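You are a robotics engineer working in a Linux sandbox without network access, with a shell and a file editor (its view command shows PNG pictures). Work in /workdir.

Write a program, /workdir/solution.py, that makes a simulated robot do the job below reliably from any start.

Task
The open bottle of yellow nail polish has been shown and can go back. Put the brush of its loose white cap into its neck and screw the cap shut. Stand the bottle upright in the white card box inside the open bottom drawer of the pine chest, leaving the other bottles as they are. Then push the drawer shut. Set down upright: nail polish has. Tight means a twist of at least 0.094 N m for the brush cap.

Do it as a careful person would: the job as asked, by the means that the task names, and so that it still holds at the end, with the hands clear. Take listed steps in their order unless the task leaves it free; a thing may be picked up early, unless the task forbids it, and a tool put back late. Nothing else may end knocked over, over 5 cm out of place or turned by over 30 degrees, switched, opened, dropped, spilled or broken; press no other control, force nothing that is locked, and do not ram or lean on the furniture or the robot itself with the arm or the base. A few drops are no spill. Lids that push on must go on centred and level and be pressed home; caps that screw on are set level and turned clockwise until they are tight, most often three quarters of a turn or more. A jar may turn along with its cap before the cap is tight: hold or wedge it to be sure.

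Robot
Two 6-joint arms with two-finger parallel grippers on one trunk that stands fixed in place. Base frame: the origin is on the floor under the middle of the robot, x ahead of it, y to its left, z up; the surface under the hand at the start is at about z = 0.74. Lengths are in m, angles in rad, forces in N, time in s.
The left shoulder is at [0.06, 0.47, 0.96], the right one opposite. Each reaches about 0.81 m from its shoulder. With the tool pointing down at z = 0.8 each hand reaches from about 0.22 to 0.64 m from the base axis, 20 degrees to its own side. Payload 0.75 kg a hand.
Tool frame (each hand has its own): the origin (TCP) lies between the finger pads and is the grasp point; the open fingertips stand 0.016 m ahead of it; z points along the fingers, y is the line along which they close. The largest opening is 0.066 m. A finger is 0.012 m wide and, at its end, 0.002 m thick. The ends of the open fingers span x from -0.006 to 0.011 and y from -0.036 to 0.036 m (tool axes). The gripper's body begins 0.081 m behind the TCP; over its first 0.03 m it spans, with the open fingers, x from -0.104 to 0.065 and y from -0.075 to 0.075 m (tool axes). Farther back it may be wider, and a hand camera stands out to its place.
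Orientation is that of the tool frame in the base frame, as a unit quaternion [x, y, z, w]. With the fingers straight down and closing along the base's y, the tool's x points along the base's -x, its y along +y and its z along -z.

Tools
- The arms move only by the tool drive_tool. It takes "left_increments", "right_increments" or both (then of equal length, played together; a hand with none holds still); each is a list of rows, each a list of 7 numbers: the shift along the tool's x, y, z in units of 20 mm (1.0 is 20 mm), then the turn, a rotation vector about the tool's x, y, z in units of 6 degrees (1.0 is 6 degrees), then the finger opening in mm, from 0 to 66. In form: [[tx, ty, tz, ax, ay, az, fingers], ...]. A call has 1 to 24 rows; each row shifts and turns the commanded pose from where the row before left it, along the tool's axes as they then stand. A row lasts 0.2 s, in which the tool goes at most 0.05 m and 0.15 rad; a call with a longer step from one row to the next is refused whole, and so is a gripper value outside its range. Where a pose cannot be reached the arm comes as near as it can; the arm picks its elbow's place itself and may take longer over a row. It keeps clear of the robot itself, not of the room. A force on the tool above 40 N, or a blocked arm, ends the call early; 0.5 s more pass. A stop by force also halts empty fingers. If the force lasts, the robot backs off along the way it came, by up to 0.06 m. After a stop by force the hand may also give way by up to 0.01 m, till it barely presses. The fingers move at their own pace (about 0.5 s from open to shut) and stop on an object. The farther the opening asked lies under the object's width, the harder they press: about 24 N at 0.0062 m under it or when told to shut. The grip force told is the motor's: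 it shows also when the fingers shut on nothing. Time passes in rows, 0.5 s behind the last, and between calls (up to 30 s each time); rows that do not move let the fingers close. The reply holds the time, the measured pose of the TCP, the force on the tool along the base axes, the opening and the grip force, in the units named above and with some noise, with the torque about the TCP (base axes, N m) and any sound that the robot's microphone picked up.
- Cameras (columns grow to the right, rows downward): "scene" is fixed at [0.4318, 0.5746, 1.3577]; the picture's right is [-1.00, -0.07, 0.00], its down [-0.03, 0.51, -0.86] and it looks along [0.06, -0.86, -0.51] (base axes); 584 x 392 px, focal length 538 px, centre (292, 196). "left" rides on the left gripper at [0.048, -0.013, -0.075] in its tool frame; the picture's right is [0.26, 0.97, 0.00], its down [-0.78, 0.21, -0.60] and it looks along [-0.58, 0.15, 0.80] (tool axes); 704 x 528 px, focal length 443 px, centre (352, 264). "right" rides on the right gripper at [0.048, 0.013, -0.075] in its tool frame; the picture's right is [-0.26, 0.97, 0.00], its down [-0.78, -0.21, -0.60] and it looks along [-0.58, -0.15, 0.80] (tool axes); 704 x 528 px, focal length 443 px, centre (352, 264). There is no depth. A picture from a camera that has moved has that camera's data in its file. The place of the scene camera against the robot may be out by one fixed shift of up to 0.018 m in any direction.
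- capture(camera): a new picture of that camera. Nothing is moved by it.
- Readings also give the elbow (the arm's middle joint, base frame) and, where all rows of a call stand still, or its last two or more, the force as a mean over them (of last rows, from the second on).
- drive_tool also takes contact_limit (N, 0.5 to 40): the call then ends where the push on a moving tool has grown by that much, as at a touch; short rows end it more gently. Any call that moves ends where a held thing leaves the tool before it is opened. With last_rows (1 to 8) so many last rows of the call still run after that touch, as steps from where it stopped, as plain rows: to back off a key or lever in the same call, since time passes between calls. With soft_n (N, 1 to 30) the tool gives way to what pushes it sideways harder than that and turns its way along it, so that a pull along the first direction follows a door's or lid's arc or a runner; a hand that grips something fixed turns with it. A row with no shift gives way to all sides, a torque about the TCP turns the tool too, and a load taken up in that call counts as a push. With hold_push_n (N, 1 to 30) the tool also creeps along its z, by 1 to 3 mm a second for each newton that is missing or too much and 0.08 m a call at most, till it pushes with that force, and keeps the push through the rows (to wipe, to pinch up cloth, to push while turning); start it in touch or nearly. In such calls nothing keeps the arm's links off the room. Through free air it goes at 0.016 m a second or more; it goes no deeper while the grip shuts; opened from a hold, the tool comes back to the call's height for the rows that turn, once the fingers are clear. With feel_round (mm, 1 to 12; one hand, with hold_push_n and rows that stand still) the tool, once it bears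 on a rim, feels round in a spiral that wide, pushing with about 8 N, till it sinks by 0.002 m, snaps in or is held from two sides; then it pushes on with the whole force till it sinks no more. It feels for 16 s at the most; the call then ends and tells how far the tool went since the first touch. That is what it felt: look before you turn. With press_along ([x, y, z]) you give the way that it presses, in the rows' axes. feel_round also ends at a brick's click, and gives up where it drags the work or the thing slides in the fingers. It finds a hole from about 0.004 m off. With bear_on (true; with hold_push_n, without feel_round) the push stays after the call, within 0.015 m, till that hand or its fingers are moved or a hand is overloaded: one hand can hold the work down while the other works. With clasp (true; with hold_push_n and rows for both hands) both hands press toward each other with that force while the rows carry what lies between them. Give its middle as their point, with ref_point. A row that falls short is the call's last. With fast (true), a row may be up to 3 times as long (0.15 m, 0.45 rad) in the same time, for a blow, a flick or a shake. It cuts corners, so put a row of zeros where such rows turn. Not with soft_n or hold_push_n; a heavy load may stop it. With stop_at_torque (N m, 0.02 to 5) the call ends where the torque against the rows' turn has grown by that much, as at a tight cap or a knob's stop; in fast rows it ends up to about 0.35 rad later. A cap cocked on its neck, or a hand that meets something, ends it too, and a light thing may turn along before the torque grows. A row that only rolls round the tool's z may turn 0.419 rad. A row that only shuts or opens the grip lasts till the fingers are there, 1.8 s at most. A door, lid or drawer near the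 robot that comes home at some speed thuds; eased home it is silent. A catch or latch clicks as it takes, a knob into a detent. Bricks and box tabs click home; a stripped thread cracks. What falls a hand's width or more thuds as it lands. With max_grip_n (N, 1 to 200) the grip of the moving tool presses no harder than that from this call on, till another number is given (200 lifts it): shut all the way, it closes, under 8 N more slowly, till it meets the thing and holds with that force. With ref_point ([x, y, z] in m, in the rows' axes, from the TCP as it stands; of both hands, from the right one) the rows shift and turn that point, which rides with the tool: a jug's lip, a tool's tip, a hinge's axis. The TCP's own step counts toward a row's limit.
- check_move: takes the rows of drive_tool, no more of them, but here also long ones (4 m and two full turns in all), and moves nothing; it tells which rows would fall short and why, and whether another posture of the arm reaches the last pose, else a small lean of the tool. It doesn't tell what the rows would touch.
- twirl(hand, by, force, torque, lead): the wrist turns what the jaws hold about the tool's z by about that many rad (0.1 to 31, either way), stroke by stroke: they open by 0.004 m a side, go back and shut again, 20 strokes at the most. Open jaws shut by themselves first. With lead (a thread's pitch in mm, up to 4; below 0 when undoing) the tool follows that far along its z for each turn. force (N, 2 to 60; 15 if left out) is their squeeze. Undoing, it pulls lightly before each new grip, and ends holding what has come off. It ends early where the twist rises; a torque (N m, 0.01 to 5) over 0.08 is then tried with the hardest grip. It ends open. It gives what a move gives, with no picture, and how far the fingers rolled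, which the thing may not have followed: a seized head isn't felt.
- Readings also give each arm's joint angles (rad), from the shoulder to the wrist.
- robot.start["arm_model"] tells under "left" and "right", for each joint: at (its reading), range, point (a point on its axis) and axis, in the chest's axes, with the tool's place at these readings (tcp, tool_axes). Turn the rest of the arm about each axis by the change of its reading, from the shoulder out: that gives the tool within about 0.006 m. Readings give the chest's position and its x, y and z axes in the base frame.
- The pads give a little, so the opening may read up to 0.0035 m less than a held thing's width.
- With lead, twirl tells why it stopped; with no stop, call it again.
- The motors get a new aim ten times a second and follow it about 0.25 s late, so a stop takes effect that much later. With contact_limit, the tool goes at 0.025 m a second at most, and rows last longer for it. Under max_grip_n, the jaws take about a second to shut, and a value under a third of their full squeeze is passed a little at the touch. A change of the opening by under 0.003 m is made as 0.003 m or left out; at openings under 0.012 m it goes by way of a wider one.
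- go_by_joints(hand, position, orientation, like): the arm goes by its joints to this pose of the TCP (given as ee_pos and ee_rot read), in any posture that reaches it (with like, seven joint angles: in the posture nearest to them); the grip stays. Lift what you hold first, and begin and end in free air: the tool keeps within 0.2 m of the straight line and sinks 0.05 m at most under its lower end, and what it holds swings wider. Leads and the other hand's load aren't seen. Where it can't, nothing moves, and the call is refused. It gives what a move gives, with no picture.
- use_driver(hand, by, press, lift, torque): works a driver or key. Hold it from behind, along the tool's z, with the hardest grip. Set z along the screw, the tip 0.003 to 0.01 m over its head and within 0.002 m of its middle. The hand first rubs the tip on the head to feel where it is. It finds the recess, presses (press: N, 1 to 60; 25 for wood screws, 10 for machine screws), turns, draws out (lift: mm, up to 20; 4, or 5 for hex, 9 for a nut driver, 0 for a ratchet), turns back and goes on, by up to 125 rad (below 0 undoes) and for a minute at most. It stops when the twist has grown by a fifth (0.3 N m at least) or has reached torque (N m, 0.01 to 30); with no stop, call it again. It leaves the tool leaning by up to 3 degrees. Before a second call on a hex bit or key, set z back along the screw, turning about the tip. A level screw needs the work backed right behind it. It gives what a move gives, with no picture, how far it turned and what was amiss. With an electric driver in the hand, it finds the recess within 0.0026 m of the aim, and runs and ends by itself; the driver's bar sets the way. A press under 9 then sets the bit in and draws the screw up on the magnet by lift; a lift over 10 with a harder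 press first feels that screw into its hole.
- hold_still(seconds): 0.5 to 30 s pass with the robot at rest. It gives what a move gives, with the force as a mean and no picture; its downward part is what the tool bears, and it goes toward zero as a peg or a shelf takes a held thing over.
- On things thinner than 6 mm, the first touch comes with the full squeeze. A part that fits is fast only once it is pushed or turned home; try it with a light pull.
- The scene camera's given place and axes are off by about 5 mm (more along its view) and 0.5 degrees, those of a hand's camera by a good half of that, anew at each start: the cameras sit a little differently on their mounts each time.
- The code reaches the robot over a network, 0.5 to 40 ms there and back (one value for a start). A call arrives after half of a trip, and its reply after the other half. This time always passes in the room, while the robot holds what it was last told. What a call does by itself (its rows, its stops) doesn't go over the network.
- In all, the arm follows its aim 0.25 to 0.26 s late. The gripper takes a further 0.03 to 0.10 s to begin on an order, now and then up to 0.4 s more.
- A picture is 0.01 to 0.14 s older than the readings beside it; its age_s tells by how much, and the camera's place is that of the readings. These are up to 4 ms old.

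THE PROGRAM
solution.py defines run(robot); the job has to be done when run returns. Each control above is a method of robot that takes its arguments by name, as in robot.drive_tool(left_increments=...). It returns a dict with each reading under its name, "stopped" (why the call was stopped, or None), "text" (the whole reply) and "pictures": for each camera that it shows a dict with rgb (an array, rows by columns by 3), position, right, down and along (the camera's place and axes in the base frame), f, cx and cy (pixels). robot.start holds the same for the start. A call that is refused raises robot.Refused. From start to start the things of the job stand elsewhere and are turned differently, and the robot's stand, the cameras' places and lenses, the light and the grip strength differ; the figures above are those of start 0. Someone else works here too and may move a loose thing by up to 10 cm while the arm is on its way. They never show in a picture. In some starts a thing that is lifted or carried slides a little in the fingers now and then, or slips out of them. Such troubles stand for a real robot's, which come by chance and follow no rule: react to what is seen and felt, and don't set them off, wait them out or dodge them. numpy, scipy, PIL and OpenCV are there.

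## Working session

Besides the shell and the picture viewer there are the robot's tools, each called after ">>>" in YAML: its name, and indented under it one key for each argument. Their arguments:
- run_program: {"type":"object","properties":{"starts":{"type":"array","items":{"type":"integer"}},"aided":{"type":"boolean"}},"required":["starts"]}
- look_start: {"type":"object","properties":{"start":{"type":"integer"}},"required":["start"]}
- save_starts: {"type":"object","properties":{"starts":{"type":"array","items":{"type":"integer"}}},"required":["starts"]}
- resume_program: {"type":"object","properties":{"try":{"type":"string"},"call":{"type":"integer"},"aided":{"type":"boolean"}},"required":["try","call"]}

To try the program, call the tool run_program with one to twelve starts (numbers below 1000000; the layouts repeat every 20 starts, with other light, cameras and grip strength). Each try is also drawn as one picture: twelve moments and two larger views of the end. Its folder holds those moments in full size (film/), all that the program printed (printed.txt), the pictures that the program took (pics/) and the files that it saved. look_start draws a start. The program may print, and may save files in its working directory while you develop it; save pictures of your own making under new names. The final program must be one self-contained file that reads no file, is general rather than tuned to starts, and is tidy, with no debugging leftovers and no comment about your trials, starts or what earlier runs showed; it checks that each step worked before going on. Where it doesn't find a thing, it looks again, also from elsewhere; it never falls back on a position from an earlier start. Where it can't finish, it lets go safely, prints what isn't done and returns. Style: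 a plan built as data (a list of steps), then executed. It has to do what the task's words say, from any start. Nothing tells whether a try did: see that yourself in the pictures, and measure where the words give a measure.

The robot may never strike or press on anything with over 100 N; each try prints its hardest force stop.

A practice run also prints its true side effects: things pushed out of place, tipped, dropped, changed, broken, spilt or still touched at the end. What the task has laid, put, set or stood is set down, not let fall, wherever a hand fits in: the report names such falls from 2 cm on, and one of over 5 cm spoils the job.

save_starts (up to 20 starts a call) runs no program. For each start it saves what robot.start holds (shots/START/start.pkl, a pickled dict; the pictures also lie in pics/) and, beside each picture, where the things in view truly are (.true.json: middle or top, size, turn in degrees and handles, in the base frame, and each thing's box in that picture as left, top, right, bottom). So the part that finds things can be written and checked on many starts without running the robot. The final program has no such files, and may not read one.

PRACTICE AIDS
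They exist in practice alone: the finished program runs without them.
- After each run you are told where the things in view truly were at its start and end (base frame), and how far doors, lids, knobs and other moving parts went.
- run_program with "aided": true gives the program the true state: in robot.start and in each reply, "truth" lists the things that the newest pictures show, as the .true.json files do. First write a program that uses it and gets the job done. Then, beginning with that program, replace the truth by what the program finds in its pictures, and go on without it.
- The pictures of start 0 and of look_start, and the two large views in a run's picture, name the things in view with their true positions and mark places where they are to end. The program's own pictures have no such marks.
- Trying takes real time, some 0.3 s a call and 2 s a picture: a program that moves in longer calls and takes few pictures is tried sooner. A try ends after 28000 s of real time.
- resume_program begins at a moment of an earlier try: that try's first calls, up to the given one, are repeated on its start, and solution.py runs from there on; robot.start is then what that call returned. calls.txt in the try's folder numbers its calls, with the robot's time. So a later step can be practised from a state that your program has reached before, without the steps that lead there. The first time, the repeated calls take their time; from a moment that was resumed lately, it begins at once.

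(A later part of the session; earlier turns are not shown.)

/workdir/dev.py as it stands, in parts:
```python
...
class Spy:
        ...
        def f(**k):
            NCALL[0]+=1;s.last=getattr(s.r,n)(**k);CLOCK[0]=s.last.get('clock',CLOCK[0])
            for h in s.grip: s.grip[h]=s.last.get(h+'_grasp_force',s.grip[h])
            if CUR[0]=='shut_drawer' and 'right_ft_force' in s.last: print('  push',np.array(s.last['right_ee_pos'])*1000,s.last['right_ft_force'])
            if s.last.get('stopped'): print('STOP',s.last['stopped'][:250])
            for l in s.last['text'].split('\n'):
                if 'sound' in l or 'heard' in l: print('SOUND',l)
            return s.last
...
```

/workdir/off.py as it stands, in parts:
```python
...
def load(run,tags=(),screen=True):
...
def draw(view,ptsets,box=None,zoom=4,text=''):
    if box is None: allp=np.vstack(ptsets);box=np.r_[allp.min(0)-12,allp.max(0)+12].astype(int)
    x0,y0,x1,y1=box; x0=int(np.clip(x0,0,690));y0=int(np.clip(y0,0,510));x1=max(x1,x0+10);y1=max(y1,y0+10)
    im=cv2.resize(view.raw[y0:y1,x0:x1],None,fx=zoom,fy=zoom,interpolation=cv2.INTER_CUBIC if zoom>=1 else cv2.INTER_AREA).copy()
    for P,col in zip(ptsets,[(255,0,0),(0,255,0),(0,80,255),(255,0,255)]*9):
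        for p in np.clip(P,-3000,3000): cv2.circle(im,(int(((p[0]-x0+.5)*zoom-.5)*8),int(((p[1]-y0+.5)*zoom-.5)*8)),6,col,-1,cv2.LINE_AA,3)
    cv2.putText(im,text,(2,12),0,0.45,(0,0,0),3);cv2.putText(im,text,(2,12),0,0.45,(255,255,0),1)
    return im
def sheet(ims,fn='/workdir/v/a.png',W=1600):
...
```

>>> run_program:
  starts: [2,103,105,111,115,116]
  aided: true

```text
start 2: the program ran to its end; ended at 144 s after 94 calls; force stops 0; side effects: polish lemon/cap is still touched; picture: runs/022_start2/film.png
truly, at the start (base frame, m): nail polish bottle middle [0.275, 0.09, 0.765], turned 34.0 degrees; white card box top [0.485, -0.152, 0.802], turned -93.0 degrees; bottom drawer middle [0.593, -0.198, 0.831], slid to 0.253 (shut 0.0, open 0.27); brush cap middle [0.28, 0.05, 0.769], turned -90.0 degrees; brush cap middle [0.467, -0.229, 0.84], turned -94.0 degrees; brush cap middle [0.495, -0.221, 0.84], turned -94.0 degrees; nail polish bottle middle [0.467, -0.229, 0.827], turned -94.0 degrees; brush cap middle [0.502, -0.075, 0.84], turned -94.0 degrees; brush cap middle [0.495, -0.312, 0.836], turned -60.0 degrees; nail polish bottle middle [0.495, -0.221, 0.827], turned -94.0 degrees; brush cap middle [0.542, -0.216, 0.843], turned -98.0 degrees; card box middle [0.485, -0.152, 0.818], turned -93.0 degrees; brush cap middle [0.545, -0.161, 0.843], turned -80.0 degrees; brush cap middle [0.555, -0.189, 0.843], turned -90.0 degrees; brush cap middle [0.539, -0.244, 0.833], turned -50.0 degrees; brush cap middle [0.531, -0.269, 0.833], turned -120.0 degrees
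truly, at the end (base frame, m): nail polish bottle middle [0.275, 0.09, 0.765], turned 34.0 degrees; white card box top [0.485, -0.152, 0.802], turned -93.0 degrees; bottom drawer middle [0.593, -0.198, 0.831], slid to 0.253 (shut 0.0, open 0.27); brush cap middle [0.284, 0.084, 0.834], turned 112.0 degrees; swatch plate middle [0.4, 0.09, 0.745], turned -90.0 degrees; buffing block middle [0.48, 0.09, 0.752], turned -86.0 degrees; brush cap middle [0.467, -0.229, 0.84], turned -94.0 degrees; brush cap middle [0.502, -0.075, 0.84], turned -94.0 degrees; brush cap middle [0.495, -0.312, 0.836], turned -60.0 degrees; brush cap middle [0.495, -0.221, 0.84], turned -94.0 degrees; nail polish bottle middle [0.467, -0.229, 0.827], turned -94.0 degrees; nail polish bottle middle [0.495, -0.312, 0.823], turned -60.0 degrees; brush cap middle [0.531, -0.269, 0.833], turned -120.0 degrees; nail polish bottle middle [0.495, -0.221, 0.827], turned -94.0 degrees; card box middle [0.485, -0.152, 0.818], turned -93.0 degrees; brush cap middle [0.544, -0.312, 0.833], turned -90.0 degrees
truly, parts that move: bottom drawer slides from 0 (shut) to 270 (open) mm: 253 at the start, 253 to 253 on the way, 253 at the end; mix key slides from 0 (shut) to 2 (open) mm: -0 at the start, -0 to -0 on the way, -0 at the end; nail dryer switch turns from -11 (shut) to 11 (open) degrees: -11 at the start, -11 to -11 on the way, -11 at the end
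Could not put the brush into the neck: the bottle is not seen where it should be
Could not put the brush into the neck: the bottle is not seen where it should be
Could not put the brush into the neck: the bottle is not seen where it should be
Could not put the brush into the neck: the bottle is not seen where it should be
Not done: put the brush into the neck; make room around the bottle; screw the cap down; lift the bottle; hold the bottle with the left hand; tighten the cap; take the bottle back; stand the bottle in the card box; see that the bottle stands in the box; push the drawer shut; take the hands away
END call 94 t 143.5

start 103: the program ran to its end; ended at 197 s after 156 calls; force stops 1, the hardest at 40 N; side effects: polish lemon/cap is still touched; picture: runs/022_start103/film.png
truly, at the start (base frame, m): nail polish bottle middle [0.323, -0.094, 0.765], turned 21.0 degrees; bottom drawer middle [0.593, -0.248, 0.831], slid to 0.253 (shut 0.0, open 0.27); brush cap middle [0.495, -0.362, 0.836], turned -60.0 degrees; brush cap middle [0.28, 0.0, 0.769], turned -90.0 degrees; brush cap middle [0.467, -0.279, 0.84], turned -94.0 degrees; brush cap middle [0.544, -0.362, 0.833], turned -90.0 degrees; nail polish bottle middle [0.495, -0.362, 0.823], turned -60.0 degrees; swatch plate middle [0.4, 0.04, 0.745], turned -90.0 degrees; brush cap middle [0.531, -0.319, 0.833], turned -120.0 degrees; brush cap middle [0.495, -0.271, 0.84], turned -94.0 degrees; brush cap middle [0.539, -0.294, 0.833], turned -50.0 degrees; brush cap middle [0.576, -0.344, 0.834], turned -90.0 degrees; brush cap middle [0.557, -0.313, 0.833], turned -90.0 degrees; brush cap middle [0.6, -0.378, 0.838], turned -90.0 degrees; buffing block middle [0.48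, 0.04, 0.752], turned -86.0 degrees; brush cap middle [0.542, -0.266, 0.843], turned -98.0 degrees
truly, at the end (base frame, m): nail polish bottle middle [0.324, -0.093, 0.765], turned 23.0 degrees; bottom drawer middle [0.593, -0.248, 0.831], slid to 0.253 (shut 0.0, open 0.27); brush cap middle [0.334, -0.078, 0.839], turned -38.0 degrees; swatch plate middle [0.4, 0.04, 0.745], turned -90.0 degrees; card box middle [0.485, -0.202, 0.818], turned -93.0 degrees; buffing block middle [0.48, 0.04, 0.752], turned -86.0 degrees; brush cap middle [0.551, -0.153, 0.843], turned -105.0 degrees; brush cap middle [0.566, -0.122, 0.843], turned -70.0 degrees; brush cap middle [0.467, -0.279, 0.84], turned -94.0 degrees; nail polish bottle middle [0.467, -0.279, 0.827], turned -94.0 degrees; brush cap middle [0.561, -0.182, 0.843], turned -85.0 degrees; brush cap middle [0.545, -0.211, 0.843], turned -80.0 degrees; brush cap middle [0.495, -0.271, 0.84], turned -94.0 degrees; nail polish bottle middle [0.545, -0.211, 0.824], turned -80.0 degrees; nail polish bottle middle [0.495, -0.271, 0.827], turned -94.0 degrees; brush cap middle [0.44, 0.365, 0.779], turned -90.0 degrees
truly, parts that move: bottom drawer slides from 0 (shut) to 270 (open) mm: 253 at the start, 253 to 253 on the way, 253 at the end; mix key slides from 0 (shut) to 2 (open) mm: -0 at the start, -0 to -0 on the way, -0 at the end; dryer fan turns from 0 (shut) to 360 (open) degrees: 0 at the start, 0 to 0 on the way, 0 at the end
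Could not put the brush into the neck: the cap sits 8.6 mm too high
STOP stopped in row 4 (right hand): the force on the tool passed its limit at 40 N (the readings are from after the stop); the commanded pose is now the measured one
Could not put the brush into the neck: stopped in row 4 (right hand): the force on the tool passed its limit at 40 N (the readings are from after the stop); the commanded pose is now the measured one
Could not put the brush into the neck: the bottle is not seen where it should be
Could not put the brush into the neck: the bottle is not seen where it should be
Not done: put the brush into the neck; make room around the bottle; screw the cap down; lift the bottle; hold the bottle with the left hand; tighten the cap; take the bottle back; stand the bottle in the card box; see that the bottle stands in the box; push the drawer shut; take the hands away
END call 156 t 197.0

start 105: the program ran to its end; ended at 333 s after 235 calls; force stops 0; side effects: polish lemon/cap is still touched; picture: runs/022_start105/film.png
truly, at the start (base frame, m): nail polish bottle middle [0.389, -0.05, 0.765], turned -116.0 degrees; white card box top [0.535, -0.152, 0.802], turned -93.0 degrees; bottom drawer middle [0.643, -0.198, 0.831], slid to 0.253 (shut 0.0, open 0.27); brush cap middle [0.33, 0.05, 0.769], turned -90.0 degrees; brush cap middle [0.517, -0.229, 0.84], turned -94.0 degrees; brush cap middle [0.552, -0.075, 0.84], turned -94.0 degrees; swatch plate middle [0.45, 0.09, 0.745], turned -90.0 degrees; brush cap middle [0.545, -0.221, 0.84], turned -94.0 degrees; nail polish bottle middle [0.517, -0.229, 0.827], turned -94.0 degrees; nail polish bottle middle [0.552, -0.075, 0.827], turned -94.0 degrees; brush cap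 middle [0.545, -0.312, 0.836], turned -60.0 degrees; nail polish bottle middle [0.545, -0.221, 0.827], turned -94.0 degrees; brush cap middle [0.592, -0.216, 0.843], turned -98.0 degrees; card box middle [0.535, -0.152, 0.818], turned -93.0 degrees; buffing block middle [0.53, 0.09, 0.752], turned -86.0 degrees; brush cap middle [0.595, -0.161, 0.843], turned -80.0 degrees
truly, at the end (base frame, m): nail polish bottle middle [0.298, -0.002, 0.916], turned 91.0 degrees; white card box top [0.535, -0.152, 0.802], turned -93.0 degrees; bottom drawer middle [0.643, -0.198, 0.831], slid to 0.253 (shut 0.0, open 0.27); brush cap middle [0.298, -0.002, 0.931], turned 167.0 degrees; swatch plate middle [0.45, 0.09, 0.745], turned -90.0 degrees; brush cap middle [0.552, -0.075, 0.84], turned -94.0 degrees; nail polish bottle middle [0.552, -0.075, 0.827], turned -94.0 degrees; card box middle [0.535, -0.152, 0.818], turned -93.0 degrees; buffing block middle [0.53, 0.09, 0.752], turned -86.0 degrees; brush cap middle [0.517, -0.229, 0.84], turned -94.0 degrees; brush cap middle [0.601, -0.103, 0.843], turned -105.0 degrees; brush cap middle [0.616, -0.072, 0.843], turned -70.0 degrees; nail polish bottle middle [0.517, -0.229, 0.827], turned -94.0 degrees; brush cap middle [0.545, -0.221, 0.84], turned -94.0 degrees; nail polish bottle middle [0.601, -0.103, 0.824], turned -105.0 degrees; brush cap middle [0.595, -0.161, 0.843], turned -80.0 degrees
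truly, parts that move: bottom drawer slides from 0 (shut) to 270 (open) mm: 253 at the start, 253 to 253 on the way, 253 at the end; dryer fan turns from 0 (shut) to 360 (open) degrees: 0 at the start, 0 to 0 on the way, 0 at the end
Could not put the brush into the neck: the cap is not seen where it should be
Could not hold the bottle with the left hand: the bottle is not seen where it should be
Could not hold the bottle with the left hand: the bottle is not seen where it should be
Could not hold the bottle with the left hand: the bottle is not seen where it should be
Could not hold the bottle with the left hand: the bottle is not seen where it should be
Not done: hold the bottle with the left hand; tighten the cap; take the bottle back; stand the bottle in the card box; see that the bottle stands in the box; push the drawer shut; take the hands away
END call 235 t 332.5

start 111: the program ran to its end; ended at 480 s after 348 calls; force stops 0; side effects: none; picture: runs/022_start111/film.png
truly, at the start (base frame, m): nail polish bottle middle [0.393, -0.141, 0.765], turned 98.0 degrees; white card box top [0.535, -0.202, 0.802], turned -93.0 degrees; bottom drawer middle [0.643, -0.248, 0.831], slid to 0.253 (shut 0.0, open 0.27); brush cap middle [0.33, 0.0, 0.769], turned -90.0 degrees; brush cap middle [0.517, -0.279, 0.84], turned -94.0 degrees; brush cap middle [0.545, -0.271, 0.84], turned -94.0 degrees; brush cap middle [0.545, -0.362, 0.836], turned -60.0 degrees; nail polish bottle middle [0.517, -0.279, 0.827], turned -94.0 degrees; swatch plate middle [0.45, 0.04, 0.745], turned -90.0 degrees; nail polish bottle middle [0.545, -0.271, 0.827], turned -94.0 degrees; nail polish bottle middle [0.545, -0.362, 0.823], turned -60.0 degrees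; brush cap middle [0.581, -0.319, 0.833], turned -120.0 degrees; brush cap middle [0.552, -0.125, 0.84], turned -94.0 degrees; brush cap middle [0.592, -0.266, 0.843], turned -98.0 degrees; brush cap middle [0.589, -0.294, 0.833], turned -50.0 degrees; brush cap middle [0.594, -0.362, 0.833], turned -90.0 degrees
truly, at the end (base frame, m): nail polish bottle middle [0.787, -0.189, 0.827], turned -2.0 degrees; bottom drawer middle [0.896, -0.248, 0.831], slid to -0.0 (shut 0.0, open 0.27); brush cap middle [0.46, 0.42, 0.779], turned -90.0 degrees; brush cap middle [0.49, 0.365, 0.779], turned -90.0 degrees; settled polish bottle middle [0.46, 0.42, 0.765], turned -90.0 degrees; settled polish bottle middle [0.49, 0.365, 0.765], turned -90.0 degrees; face cloth middle [0.302, 0.538, 0.743], its own corners [[0.18, 0.64, 0.744], [0.198, 0.424, 0.743], [0.417, 0.44, 0.743], [0.4, 0.657, 0.743]], 100% lying open; mix key middle [0.573, 0.436, 0.78], slid to -0.0 (shut 0.0, open 0.002); nail dryer middle [0.572, 0.24, 0.802], turned -90.0 degrees; practice nail middle [0.46, -0.5, 0.753], turned -90.0 degrees; swatch plate middle [0.45, 0.04, 0.745], turned -90.0 degrees; nail dryer switch middle [0.605, 0.19, 0.758], turned to -11.0 degrees (shut -11.0, open 11.0); mixer cup middle [0.632, 0.46, 0.796], turned to 0.0 degrees (shut 0.0, open 360.0); practice nail middle [0.46, -0.56, 0.753], turned -90.0 degrees; polish mixer middle [0.62, 0.46, 0.761], turned -90.0 degrees; buffing block middle [0.53, 0.04, 0.752], turned -86.0 degrees
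truly, parts that move: bottom drawer slides from 0 (shut) to 270 (open) mm: 253 at the start, -0 to 253 on the way, -0 at the end; mix key slides from 0 (shut) to 2 (open) mm: -0 at the start, -0 to -0 on the way, -0 at the end; nail dryer switch turns from -11 (shut) to 11 (open) degrees: -11 at the start, -11 to -11 on the way, -11 at the end; mixer cup turns from 0 (shut) to 360 (open) degrees: 0 at the start, 0 to 0 on the way, 0 at the end
Could not put the brush into the neck: the bottle is not seen where it should be
The bottle is shut tight and stands in the card box, and the drawer is shut.
END call 348 t 480.0

start 115: the program ran to its end; ended at 248 s after 189 calls; force stops 1, the hardest at 40 N; side effects: polish lemon/cap is still touched; picture: runs/022_start115/film.png
truly, at the start (base frame, m): nail polish bottle middle [0.413, -0.04, 0.765], turned -56.0 degrees; white card box top [0.536, -0.202, 0.802], turned -93.0 degrees; bottom drawer middle [0.643, -0.247, 0.831], slid to 0.253 (shut 0.0, open 0.27); brush cap middle [0.33, 0.0, 0.769], turned -90.0 degrees; swatch plate middle [0.45, 0.04, 0.745], turned -90.0 degrees; brush cap middle [0.517, -0.279, 0.84], turned -94.0 degrees; buffing block middle [0.53, 0.04, 0.752], turned -86.0 degrees; brush cap middle [0.545, -0.362, 0.836], turned -60.0 degrees; brush cap middle [0.545, -0.271, 0.84], turned -94.0 degrees; brush cap middle [0.581, -0.319, 0.833], turned -120.0 degrees; nail polish bottle middle [0.545, -0.362, 0.823], turned -60.0 degrees; nail polish bottle middle [0.545, -0.271, 0.827], turned -94.0 degrees; brush cap middle [0.592, -0.266, 0.843], turned -98.0 degrees; brush cap middle [0.589, -0.294, 0.833], turned -50.0 degrees; brush cap middle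 [0.594, -0.362, 0.833], turned -90.0 degrees; brush cap middle [0.616, -0.122, 0.843], turned -70.0 degrees
truly, at the end (base frame, m): nail polish bottle middle [0.414, -0.039, 0.765], turned -56.0 degrees; white card box top [0.536, -0.202, 0.802], turned -93.0 degrees; bottom drawer middle [0.643, -0.247, 0.831], slid to 0.253 (shut 0.0, open 0.27); brush cap middle [0.415, -0.04, 0.846], turned -47.0 degrees; swatch plate middle [0.45, 0.04, 0.745], turned -90.0 degrees; buffing block middle [0.53, 0.04, 0.752], turned -86.0 degrees; card box middle [0.536, -0.202, 0.818], turned -93.0 degrees; brush cap middle [0.616, -0.122, 0.843], turned -70.0 degrees; brush cap middle [0.601, -0.153, 0.843], turned -105.0 degrees; brush cap middle [0.611, -0.181, 0.843], turned -85.0 degrees; brush cap middle [0.595, -0.21, 0.843], turned -80.0 degrees; nail polish bottle middle [0.595, -0.21, 0.824], turned -80.0 degrees; brush cap middle [0.517, -0.279, 0.84], turned -94.0 degrees; nail polish bottle middle [0.517, -0.279, 0.827], turned -94.0 degrees; brush cap middle [0.666, -0.125, 0.843], turned -78.0 degrees; brush cap middle [0.545, -0.271, 0.84], turned -94.0 degrees
truly, parts that move: bottom drawer slides from 0 (shut) to 270 (open) mm: 253 at the start, 253 to 253 on the way, 253 at the end; mix key slides from 0 (shut) to 2 (open) mm: -0 at the start, -0 to -0 on the way, -0 at the end; nail dryer switch turns from -11 (shut) to 11 (open) degrees: -11 at the start, -11 to -11 on the way, -11 at the end
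STOP stopped in row 4 (right hand): the force on the tool passed its limit at 40 N (the readings are from after the stop); the commanded pose is now the measured one
Could not put the brush into the neck: stopped in row 4 (right hand): the force on the tool passed its limit at 40 N (the readings are from after the stop); the commanded pose is now the measured one
Could not put the brush into the neck: the brush does not line up with the neck
Could not put the brush into the neck: the bottle is not seen where it should be
Could not put the brush into the neck: the bottle is not seen where it should be
Not done: put the brush into the neck; make room around the bottle; screw the cap down; lift the bottle; hold the bottle with the left hand; tighten the cap; take the bottle back; stand the bottle in the card box; see that the bottle stands in the box; push the drawer shut; take the hands away
END call 189 t 248.4

start 116: the program ran to its end; ended at 277 s after 213 calls; force stops 0; side effects: polish lemon/cap is still touched; picture: runs/022_start116/film.png
truly, at the start (base frame, m): nail polish bottle middle [0.346, 0.025, 0.765], turned -104.0 degrees; white card box top [0.485, -0.202, 0.802], turned -93.0 degrees; bottom drawer middle [0.593, -0.248, 0.831], slid to 0.253 (shut 0.0, open 0.27); brush cap middle [0.467, -0.279, 0.84], turned -94.0 degrees; brush cap middle [0.28, 0.0, 0.769], turned -90.0 degrees; brush cap middle [0.495, -0.271, 0.84], turned -94.0 degrees; nail polish bottle middle [0.467, -0.279, 0.827], turned -94.0 degrees; brush cap middle [0.542, -0.266, 0.843], turned -98.0 degrees; brush cap middle [0.502, -0.125, 0.84], turned -94.0 degrees; brush cap middle [0.495, -0.362, 0.836], turned -60.0 degrees; brush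 cap middle [0.545, -0.211, 0.843], turned -80.0 degrees; nail polish bottle middle [0.495, -0.271, 0.827], turned -94.0 degrees; brush cap middle [0.555, -0.239, 0.843], turned -90.0 degrees; card box middle [0.485, -0.202, 0.818], turned -93.0 degrees; brush cap middle [0.539, -0.294, 0.833], turned -50.0 degrees; brush cap middle [0.531, -0.319, 0.833], turned -120.0 degrees
truly, at the end (base frame, m): nail polish bottle middle [0.346, 0.026, 0.765], turned -106.0 degrees; white card box top [0.485, -0.202, 0.802], turned -93.0 degrees; bottom drawer middle [0.593, -0.248, 0.831], slid to 0.253 (shut 0.0, open 0.27); brush cap middle [0.351, 0.016, 0.822], turned -163.0 degrees; swatch plate middle [0.4, 0.04, 0.745], turned -90.0 degrees; buffing block middle [0.48, 0.04, 0.752], turned -86.0 degrees; brush cap middle [0.502, -0.125, 0.84], turned -94.0 degrees; brush cap middle [0.566, -0.122, 0.843], turned -70.0 degrees; card box middle [0.485, -0.202, 0.818], turned -93.0 degrees; brush cap middle [0.551, -0.153, 0.843], turned -105.0 degrees; nail dryer switch middle [0.555, 0.19, 0.758], turned to -11.0 degrees (shut -11.0, open 11.0); brush cap middle [0.561, -0.182, 0.843], turned -85.0 degrees; settled polish bottle middle [0.44, 0.365, 0.765], turned -90.0 degrees; brush cap middle [0.545, -0.211, 0.843], turned -80.0 degrees; nail polish bottle middle [0.545, -0.211, 0.824], turned -80.0 degrees; brush cap middle [0.616, -0.126, 0.843], turned -78.0 degrees
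truly, parts that move: bottom drawer slides from 0 (shut) to 270 (open) mm: 253 at the start, 253 to 253 on the way, 253 at the end; mix key slides from 0 (shut) to 2 (open) mm: -0 at the start, -0 to -0 on the way, -0 at the end; dryer fan turns from 0 (shut) to 360 (open) degrees: 0 at the start, 0 to 0 on the way, 0 at the end; nail dryer switch turns from -11 (shut) to 11 (open) degrees: -11 at the start, -11 to -11 on the way, -11 at the end
Could not put the brush into the neck: the bottle is not seen where it should be
Could not put the brush into the neck: the cap sits 4.2 mm too high
Could not put the brush into the neck: the bottle is not seen where it should be
Could not put the brush into the neck: the bottle is not seen where it should be
Not done: put the brush into the neck; make room around the bottle; screw the cap down; lift the bottle; hold the bottle with the left hand; tighten the cap; take the bottle back; stand the bottle in the card box; see that the bottle stands in the box; push the drawer shut; take the hands away
END call 213 t 277.2
```

```bash
cd /workdir; for s in 2 116; do echo "#### $s"; sed -n '/== 5/,$p' runs/022_start$s/dev.txt | grep -v settle | cut -c1-190 | sed 's/skew.*|/|/' | head -75; done
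```

```text
#### 2
== 5 pick up the cap: call 26 t 33.8
 look 7 call 30 l [277.7  63.1 860.7] yaw 96 w 45.2 | B[275  90 765] y34.0 t0 C[280  50 769] y-90.0 t0
   cap 1.00 [283.6  49.3 800.4] rel [15.1 -4.6 60.2] lean 2.4 yaw -0
 look 8 call 34 l [281.4  48.  828.7] yaw 96 w 45.2 | B[275  90 765] y34.0 t0 C[280  50 769] y-90.0 t0
   cap 1.00 [281.2  46.9 800.3] rel [ 1.   0.4 28.4] lean 0.2 yaw -0
 look 9 call 40 l [281.2  47.1 789.6] yaw 97 w 45.2 | B[275  90 765] y34.0 t0 C[280  50 769] y-90.0 t0
   cap 0.93 [280.9  46.9 798.8] rel [ 0.2  0.3 -9.2] lean 0.1 yaw -0
 look 10 call 44 l [280.7  48.9 857.5] yaw 97 w 16.7 | B[275  90 765] y34.0 t0 C[279  52 837] y-91.0 t2
   cap 0.85 [281.5  49.  866.9] rel [-0.2 -0.7 -9.4] lean 2.2 yaw -0
== 6 put the brush into the neck: call 44 t 58.3
 look 11 call 49 l [273.9 107.5 864.6] yaw -59 w 16.7 | B[275  90 765] y34.0 t0 C[273 108 844] y113.0 t2
   cap 0.82 [273.6 106.8 873.6] rel [-0.5 -0.6 -9. ] lean 1.5 yaw -156
   bottle 0.44 [281.8  81.6 729.4] rel [-26.8  -6.7 135. ] lean 0.0 yaw 30
Could not put the brush into the neck: the bottle is not seen where it should be
== 3 find the bottle and its cap: call 50 t 68.6
 look 12 call 56 r [ 297.6 -171.7 1051.1] yaw 90 w 66.1 | B[275  90 765] y34.0 t0 C[277 310 971] y-154.0 t0
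   bottle 0.93 [273.6 105.5 739.4] rel [-332.9   24.   251.4] lean 0.8 yaw 32
   bottle 0.36 [399.   76.4 736.6] rel [-305.2 -101.5  259.4] lean 1.5 yaw 16
== 4 bring the bottle within reach: call 56 t 78.5
== 5 pick up the cap: call 57 t 80.7
== 6 put the brush into the neck: call 57 t 80.7
 look 13 call 60 l [272.3 105.  865.9] yaw -60 w 16.7 | B[275  90 765] y34.0 t0 C[272 105 845] y113.0 t2
   cap 0.79 [272.  104.3 874.9] rel [-0.5 -0.5 -9. ] lean 1.6 yaw -157
   bottle 0.53 [284.   82.  736.2] rel [-25.2  -2.1 129.8] lean 0.0 yaw 44
 look 14 call 63 l [282.7  82.7 853.1] yaw -60 w 16.7 | B[275  90 765] y34.0 t0 C[282  83 833] y112.0 t1
   cap 0.83 [282.7  82.1 861.9] rel [-0.6 -0.5 -8.8] lean 0.1 yaw -157
   bottle 0.39 [282.3  81.7 726.1] rel [ -0.7   2.1 127. ] lean 0.0 yaw 37
Could not put the brush into the neck: the bottle is not seen where it should be
== 3 find the bottle and its cap: call 64 t 92.4
 look 15 call 71 r [ 298.5 -169.5 1048.8] yaw 90 w 66.1 | B[275  90 765] y34.0 t0 C[279 310 971] y-154.0 t0
   bottle 0.93 [274.  105.8 739.2] rel [-332.1   23.6  247.8] lean 0.9 yaw 32
   bottle 0.30 [392.   66.9 749.9] rel [-292.   -94.5  244.4] lean 0.8 yaw 18
== 4 bring the bottle within reach: call 71 t 104.1
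== 5 pick up the cap: call 72 t 106.3
== 6 put the brush into the neck: call 72 t 106.3
 look 16 call 75 l [274.4 105.4 865.7] yaw -60 w 16.7 | B[275  90 765] y34.0 t0 C[274 105 845] y112.0 t1
   cap 0.83 [274.2 104.8 874.7] rel [-0.5 -0.5 -9. ] lean 1.0 yaw -157
   bottle 0.53 [283.9  82.1 734.7] rel [-25.1  -3.2 131. ] lean 0.0 yaw 45
 look 17 call 78 l [284.6  83.2 850.8] yaw -60 w 16.7 | B[275  90 765] y34.0 t0 C[284  83 830] y112.0 t0
   cap 0.85 [284.6  82.6 859.7] rel [-0.5 -0.4 -8.9] lean 0.2 yaw -157
   bottle 0.38 [281.6  81.9 727.9] rel [  0.6  -1.1 122.9] lean 0.0 yaw 35
Could not put the brush into the neck: the bottle is not seen where it should be
== 3 find the bottle and its cap: call 79 t 118.1
 look 18 call 86 r [ 300.6 -167.9 1048.7] yaw 90 w 66.1 | B[275  90 765] y34.0 t0 C[279 310 971] y-154.0 t0
   bottle 0.90 [273.5 106.4 738.5] rel [-330.6   27.2  249.3] lean 0.8 yaw 33
== 4 bring the bottle within reach: call 86 t 129.7
== 5 pick up the cap: call 87 t 132.0
== 6 put the brush into the neck: call 87 t 132.0
 look 19 call 90 l [272.7 103.8 864.3] yaw -60 w 16.7 | B[275  90 765] y34.0 t0 C[272 104 844] y112.0 t1
   cap 0.86 [272.6 103.2 873.2] rel [-0.5 -0.4 -8.9] lean 1.1 yaw -157
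   bottle 0.52 [284.1  82.5 737.3] rel [-24.1  -0.9 127. ] lean 0.0 yaw 46
 look 20 call 93 l [284.7  84.2 853.9] yaw -60 w 16.7 | B[275  90 765] y34.0 t0 C[284  84 834] y112.0 t0
   cap 0.87 [284.7  83.7 862.8] rel [-0.5 -0.4 -8.9] lean 0.0 yaw -157
   bottle 0.30 [280.6  82.  733.3] rel [ -0.   -2.5 120.7] lean 0.0 yaw 42
Could not put the brush into the neck: the bottle is not seen where it should be
Not done: put the brush into the neck; make room around the bottle; screw the cap down; lift the bottle; hold the bottle with the left hand; tighten the cap; take the bottle back; stand the 
END call 94 t 143.5
#### 116
== 5 pick up the cap: call 26 t 33.5
 look 7 call 30 l [281.7  10.2 858.7] yaw -14 w 45.4 | B[346  25 765] y-104.0 t0 C[280   0 769] y-90.0 t0
   cap 0.99 [272.8  -6.8 806.5] rel [  3.9 -19.4  51.9] lean 1.9 yaw -0
 look 8 call 35 l [273.7  -6.  834.7] yaw -14 w 45.4 | B[346  25 765] y-104.0 t0 C[280   0 769] y-90.0 t0
   cap 0.96 [273.6  -5.8 805.3] rel [-0.   0.1 29.4] lean 0.4 yaw -0
 look 9 call 42 l [273.5  -5.6 795. ] yaw -14 w 45.4 | B[346  25 765] y-104.0 t0 C[280   0 769] y-90.0 t0
   cap 0.95 [273.3  -6.3 804.4] rel [-0.  -0.7 -9.4] lean 0.1 yaw -0
 look 10 call 46 l [273.8  -3.3 856. ] yaw -14 w 16.7 | B[346  25 765] y-104.0 t0 C[279   2 830] y-90.0 t1
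   cap 0.88 [273.6  -3.5 865.1] rel [ 0.3 -0.1 -9.1] lean 1.4 yaw -0
== 6 put the brush into the neck: call 46 t 60.7
 look 11 call 50 l [349.4  33.5 863.7] yaw -79 w 16.7 | B[346  25 765] y-104.0 t0 C[353  38 839] y-155.0 t1
   cap 0.87 [349.2  33.7 872.8] rel [ 0.2 -0.1 -9.1] lean 0.7 yaw -66
   bottle 0.45 [345.   15.4 734.6] rel [-17.1  -7.5 129.1] lean 0.0 yaw 84
Could not put the brush into the neck: the bottle is not seen where it should be
== 3 find the bottle and its cap: call 51 t 68.2
 look 12 call 58 r [ 300.5 -170.9 1051. ] yaw 90 w 65.9 | B[346  25 765] y-104.0 t0 C[283 312 972] y-41.0 t1
   bottle 0.85 [350.7  34.4 739.3] rel [-262.8  -50.1  265. ] lean 0.3 yaw 77
   bottle 0.33 [397.6  16.6 742.8] rel [-244.8  -97.1  264.9] lean 1.0 yaw 4
== 4 bring the bottle within reach: call 58 t 79.8
== 5 pick up the cap: call 59 t 82.0
== 6 put the brush into the neck: call 59 t 82.0
 look 13 call 63 l [352.4  33.6 863.7] yaw -79 w 16.7 | B[346  25 765] y-104.0 t0 C[356  38 839] y-155.0 t1
   cap 0.86 [352.1  33.8 872.7] rel [ 0.2 -0.2 -9. ] lean 0.8 yaw -66
   bottle 0.91 [342.2  20.  744.8] rel [-11.7 -13.1 118.8] lean 0.0 yaw 76
 look 14 call 66 l [342.8  20.  863.5] yaw -79 w 16.7 | B[346  25 765] y-104.0 t0 C[347  24 838] y-155.0 t0
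   cap 0.87 [342.5  20.3 872.6] rel [ 0.2 -0.2 -9.1] lean 0.2 yaw -66
   bottle 0.95 [342.2  19.8 745.2] rel [  1.   -0.6 118.3] lean 0.1 yaw 75
 look 15 call 69 l [342.2  20.  847.8] yaw -79 w 16.7 | B[346  25 765] y-104.0 t0 C[346  24 823] y-155.0 t0
   cap 0.88 [342.   20.3 856.9] rel [ 0.3 -0.2 -9.1] lean 0.2 yaw -66
   bottle 0.93 [342.1  19.7 745.1] rel [  0.2   0.1 102.7] lean 0.1 yaw 76
 look 16 call 75 l [342.5  19.3 838.1] yaw -79 w 16.7 | B[346  25 765] y-104.0 t0 C[347  24 813] y-155.0 t0
   cap 0.90 [342.3  19.6 847.2] rel [ 0.3 -0.2 -9.1] lean 0.2 yaw -65
   bottle 0.93 [342.2  19.4 745. ] rel [ 0.7  0.2 93.1] lean 0.2 yaw 76
 look 17 call 78 l [342.2  18.5 825. ] yaw -79 w 16.7 | B[346  25 765] y-104.0 t0 C[346  23 800] y-155.0 t1
   cap 0.89 [341.9  18.9 834.2] rel [ 0.3 -0.2 -9.2] lean 0.1 yaw -65
   bottle 0.88 [342.1  19.4 744.8] rel [ 1.7  0.6 80.2] lean 0.2 yaw 76
 look 18 call 83 l [343.   18.8 817. ] yaw -79 w 16.7 | B[346  25 765] y-104.0 t0 C[347  24 792] y-155.0 t0
   cap 0.89 [342.7  19.1 826.1] rel [ 0.3 -0.2 -9.1] lean 0.3 yaw -65
   bottle 0.86 [342.2  19.2 745. ] rel [ 1.1 -0.6 71.9] lean 0.3 yaw 75
 look 19 call 87 l [342.8  17.8 812.1] yaw -78 w 43.7 | B[346  25 765] y-104.0 t0 C[347  23 788] y-154.0 t10
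   cap 0.61 [343.8  15.6 819.8] rel [-2.5  0.5 -7.6] lean 1.3 yaw 0
   bottle 0.85 [342.5  19.  745.4] rel [ 2.4  0.4 66.7] lean 0.4 yaw 75
Could not put the brush into the neck: the cap sits 4.2 mm too high
== 3 find the bottle and its cap: call 88 t 118.7
 look 20 call 97 r [ 298.1 -169.9 1048.1] yaw 90 w 65.9 | B[346  25 765] y-104.0 t0 C[347  23 788] y-154.0 t10
   bottle 0.68 [350.5  32.7 741. ] rel [-259.8  -52.1  260.6] lean 0.6 yaw 77
   bottle 0.34 [395.8  13.7 745.5] rel [-240.3  -97.4  259.9] lean 0.2 yaw 16
   cap 0.54 [557.2 163.5 799.9] rel [-376.5 -258.6  176.8] lean 0.6 yaw -0
   cap 0.71 [354.1  31.2 810.3] rel [-244.5  -55.7  193. ] lean 4.4 yaw 1
   cap 0.38 [398.6   8.6 791.3] rel [-226.2 -100.2  216.1] lean 1.1 yaw -0
   cap 0.40 [390.2  40.6 799.6] rel [-255.9  -91.8  201.6] lean 0.2 yaw 0
 look 21 call 100 r [ 269.4 -120.5 1016.7] yaw 35 w 65.9 | B[346  25 765] y-104.0 t0 C[347  23 788] y-154.0 t10
   bottle 0.78 [347.3  30.8 740. ] rel [-179.3   82.1  258.1] lean 0.3 yaw 77
   bottle 0.35 [396.8  18.6 733.6] rel [-213.6   43.9  261.1] lean 1.2 yaw 1
   cap 0.64 [351.5  27.5 810.2] rel [-173.1   76.5  188.2] lean 5.4 yaw -0
   cap 0.32 [426.7 153.2 792. ] rel [-307.6  137.4  191.4] lean 0.9 yaw 0
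   cap 0.41 [551.5 170.3 790.1] rel [-419.6   80.7  181.4] lean 0.4 yaw 0
   cap 0.40 [495.4 254.4 793.8] rel [-420.7  181.7  176.9] lean 1.5 yaw 0
   cap 0.45 [388.4   4.9 785.5] rel [-193.3   37.2  211.2] lean 1.4 yaw -0
 look 22 call 103 r [331.5 -89.8 998.3] yaw 149 w 65.9 | B[346  25 765] y-104.0 t0 C[347  23 788] y-154.0 t10
   bottle 0.70 [346.9  34.  743. ] rel [ -77.5 -112.1  249.3] lean 0.2 yaw 73
   bottle 0.31 [399.6  20.9 740. ] rel [ -26.2 -128.2  257.8] lean 1.1 yaw 2
   cap 0.81 [349.5  24.6 820.9] rel [ -62.3 -106.   172.5] lean 6.5 yaw -0
   cap 0.43 [403.   16.9 780.2] rel [ -17.  -126.9  218.4] lean 2.4 yaw 0
   cap 0.46 [389.9  48.  800.8] rel [ -42.2 -146.8  195.1] lean 3.5 yaw -0
== 4 bring the bottle within reach: call 103 t 144.0
== 5 pick up the cap: call 103 t 144.0
 look 23 call 107 r [349.4  36.8 863.2] yaw 90 w 45.1 | B[346  25 765] y-104.0 t0 C[347  23 788] y-154.0 t10
   cap 0.94 [347.5  21.3 820.7] rel [15.4  2.  42.6] lean 10.4 yaw -0
 look 24 call 111 r [351.8  14.7 854.1] yaw 91 w 45.1 | B[346  25 765] y-104.0 t0 C[347  23 788] y-154.0 t10
   cap 0.95 [349.8  13.8 819. ] rel [ 0.4  1.7 35.1] lean 0.6 yaw -0
 look 25 call 119 r [350.5  13.9 809.2] yaw 91 w 45.1 | B[346  25 765] y-104.0 t0 C[347  23 788] y-154.0 t10
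   cap 0.82 [347.2  21.4 816.4] rel [-7.5  3.1 -7.2] lean 0.9 yaw -0
 look 26 call 124 r [347.3  21.5 806.1] yaw 90 w 45.1 | B[346  25 765] y-104.0 t0 C[347  23 788] y-154.0 t10
   cap 0.71 [346.8  22.  817.4] rel [ -0.5   0.5 -11.3] lean 0.6 yaw -0
```

```bash
cd /workdir && cat > t4.py <<'E'
from off import *
ims=[]
for s in (2,103,105,111,115,116):
  n=0
  for v in load(f'022_start{s}'):
    F=[f for f in v.e['fits'] if f[0]=='bottle']
    if F and not v.tag.startswith('find') and F[-1][2]<0.5 and n<3:
        n+=1;c=F[-1][3].mean(0).astype(int);ims.append(draw(v,[F[-1][3]],(c[0]-88,c[1]-70,c[0]+88,c[1]+80),1.8,'%d %s %.2f'%(s,v.tag[-8:],F[-1][2])))
sheet(ims)
E
python t4.py
```

```text
(no output)
```

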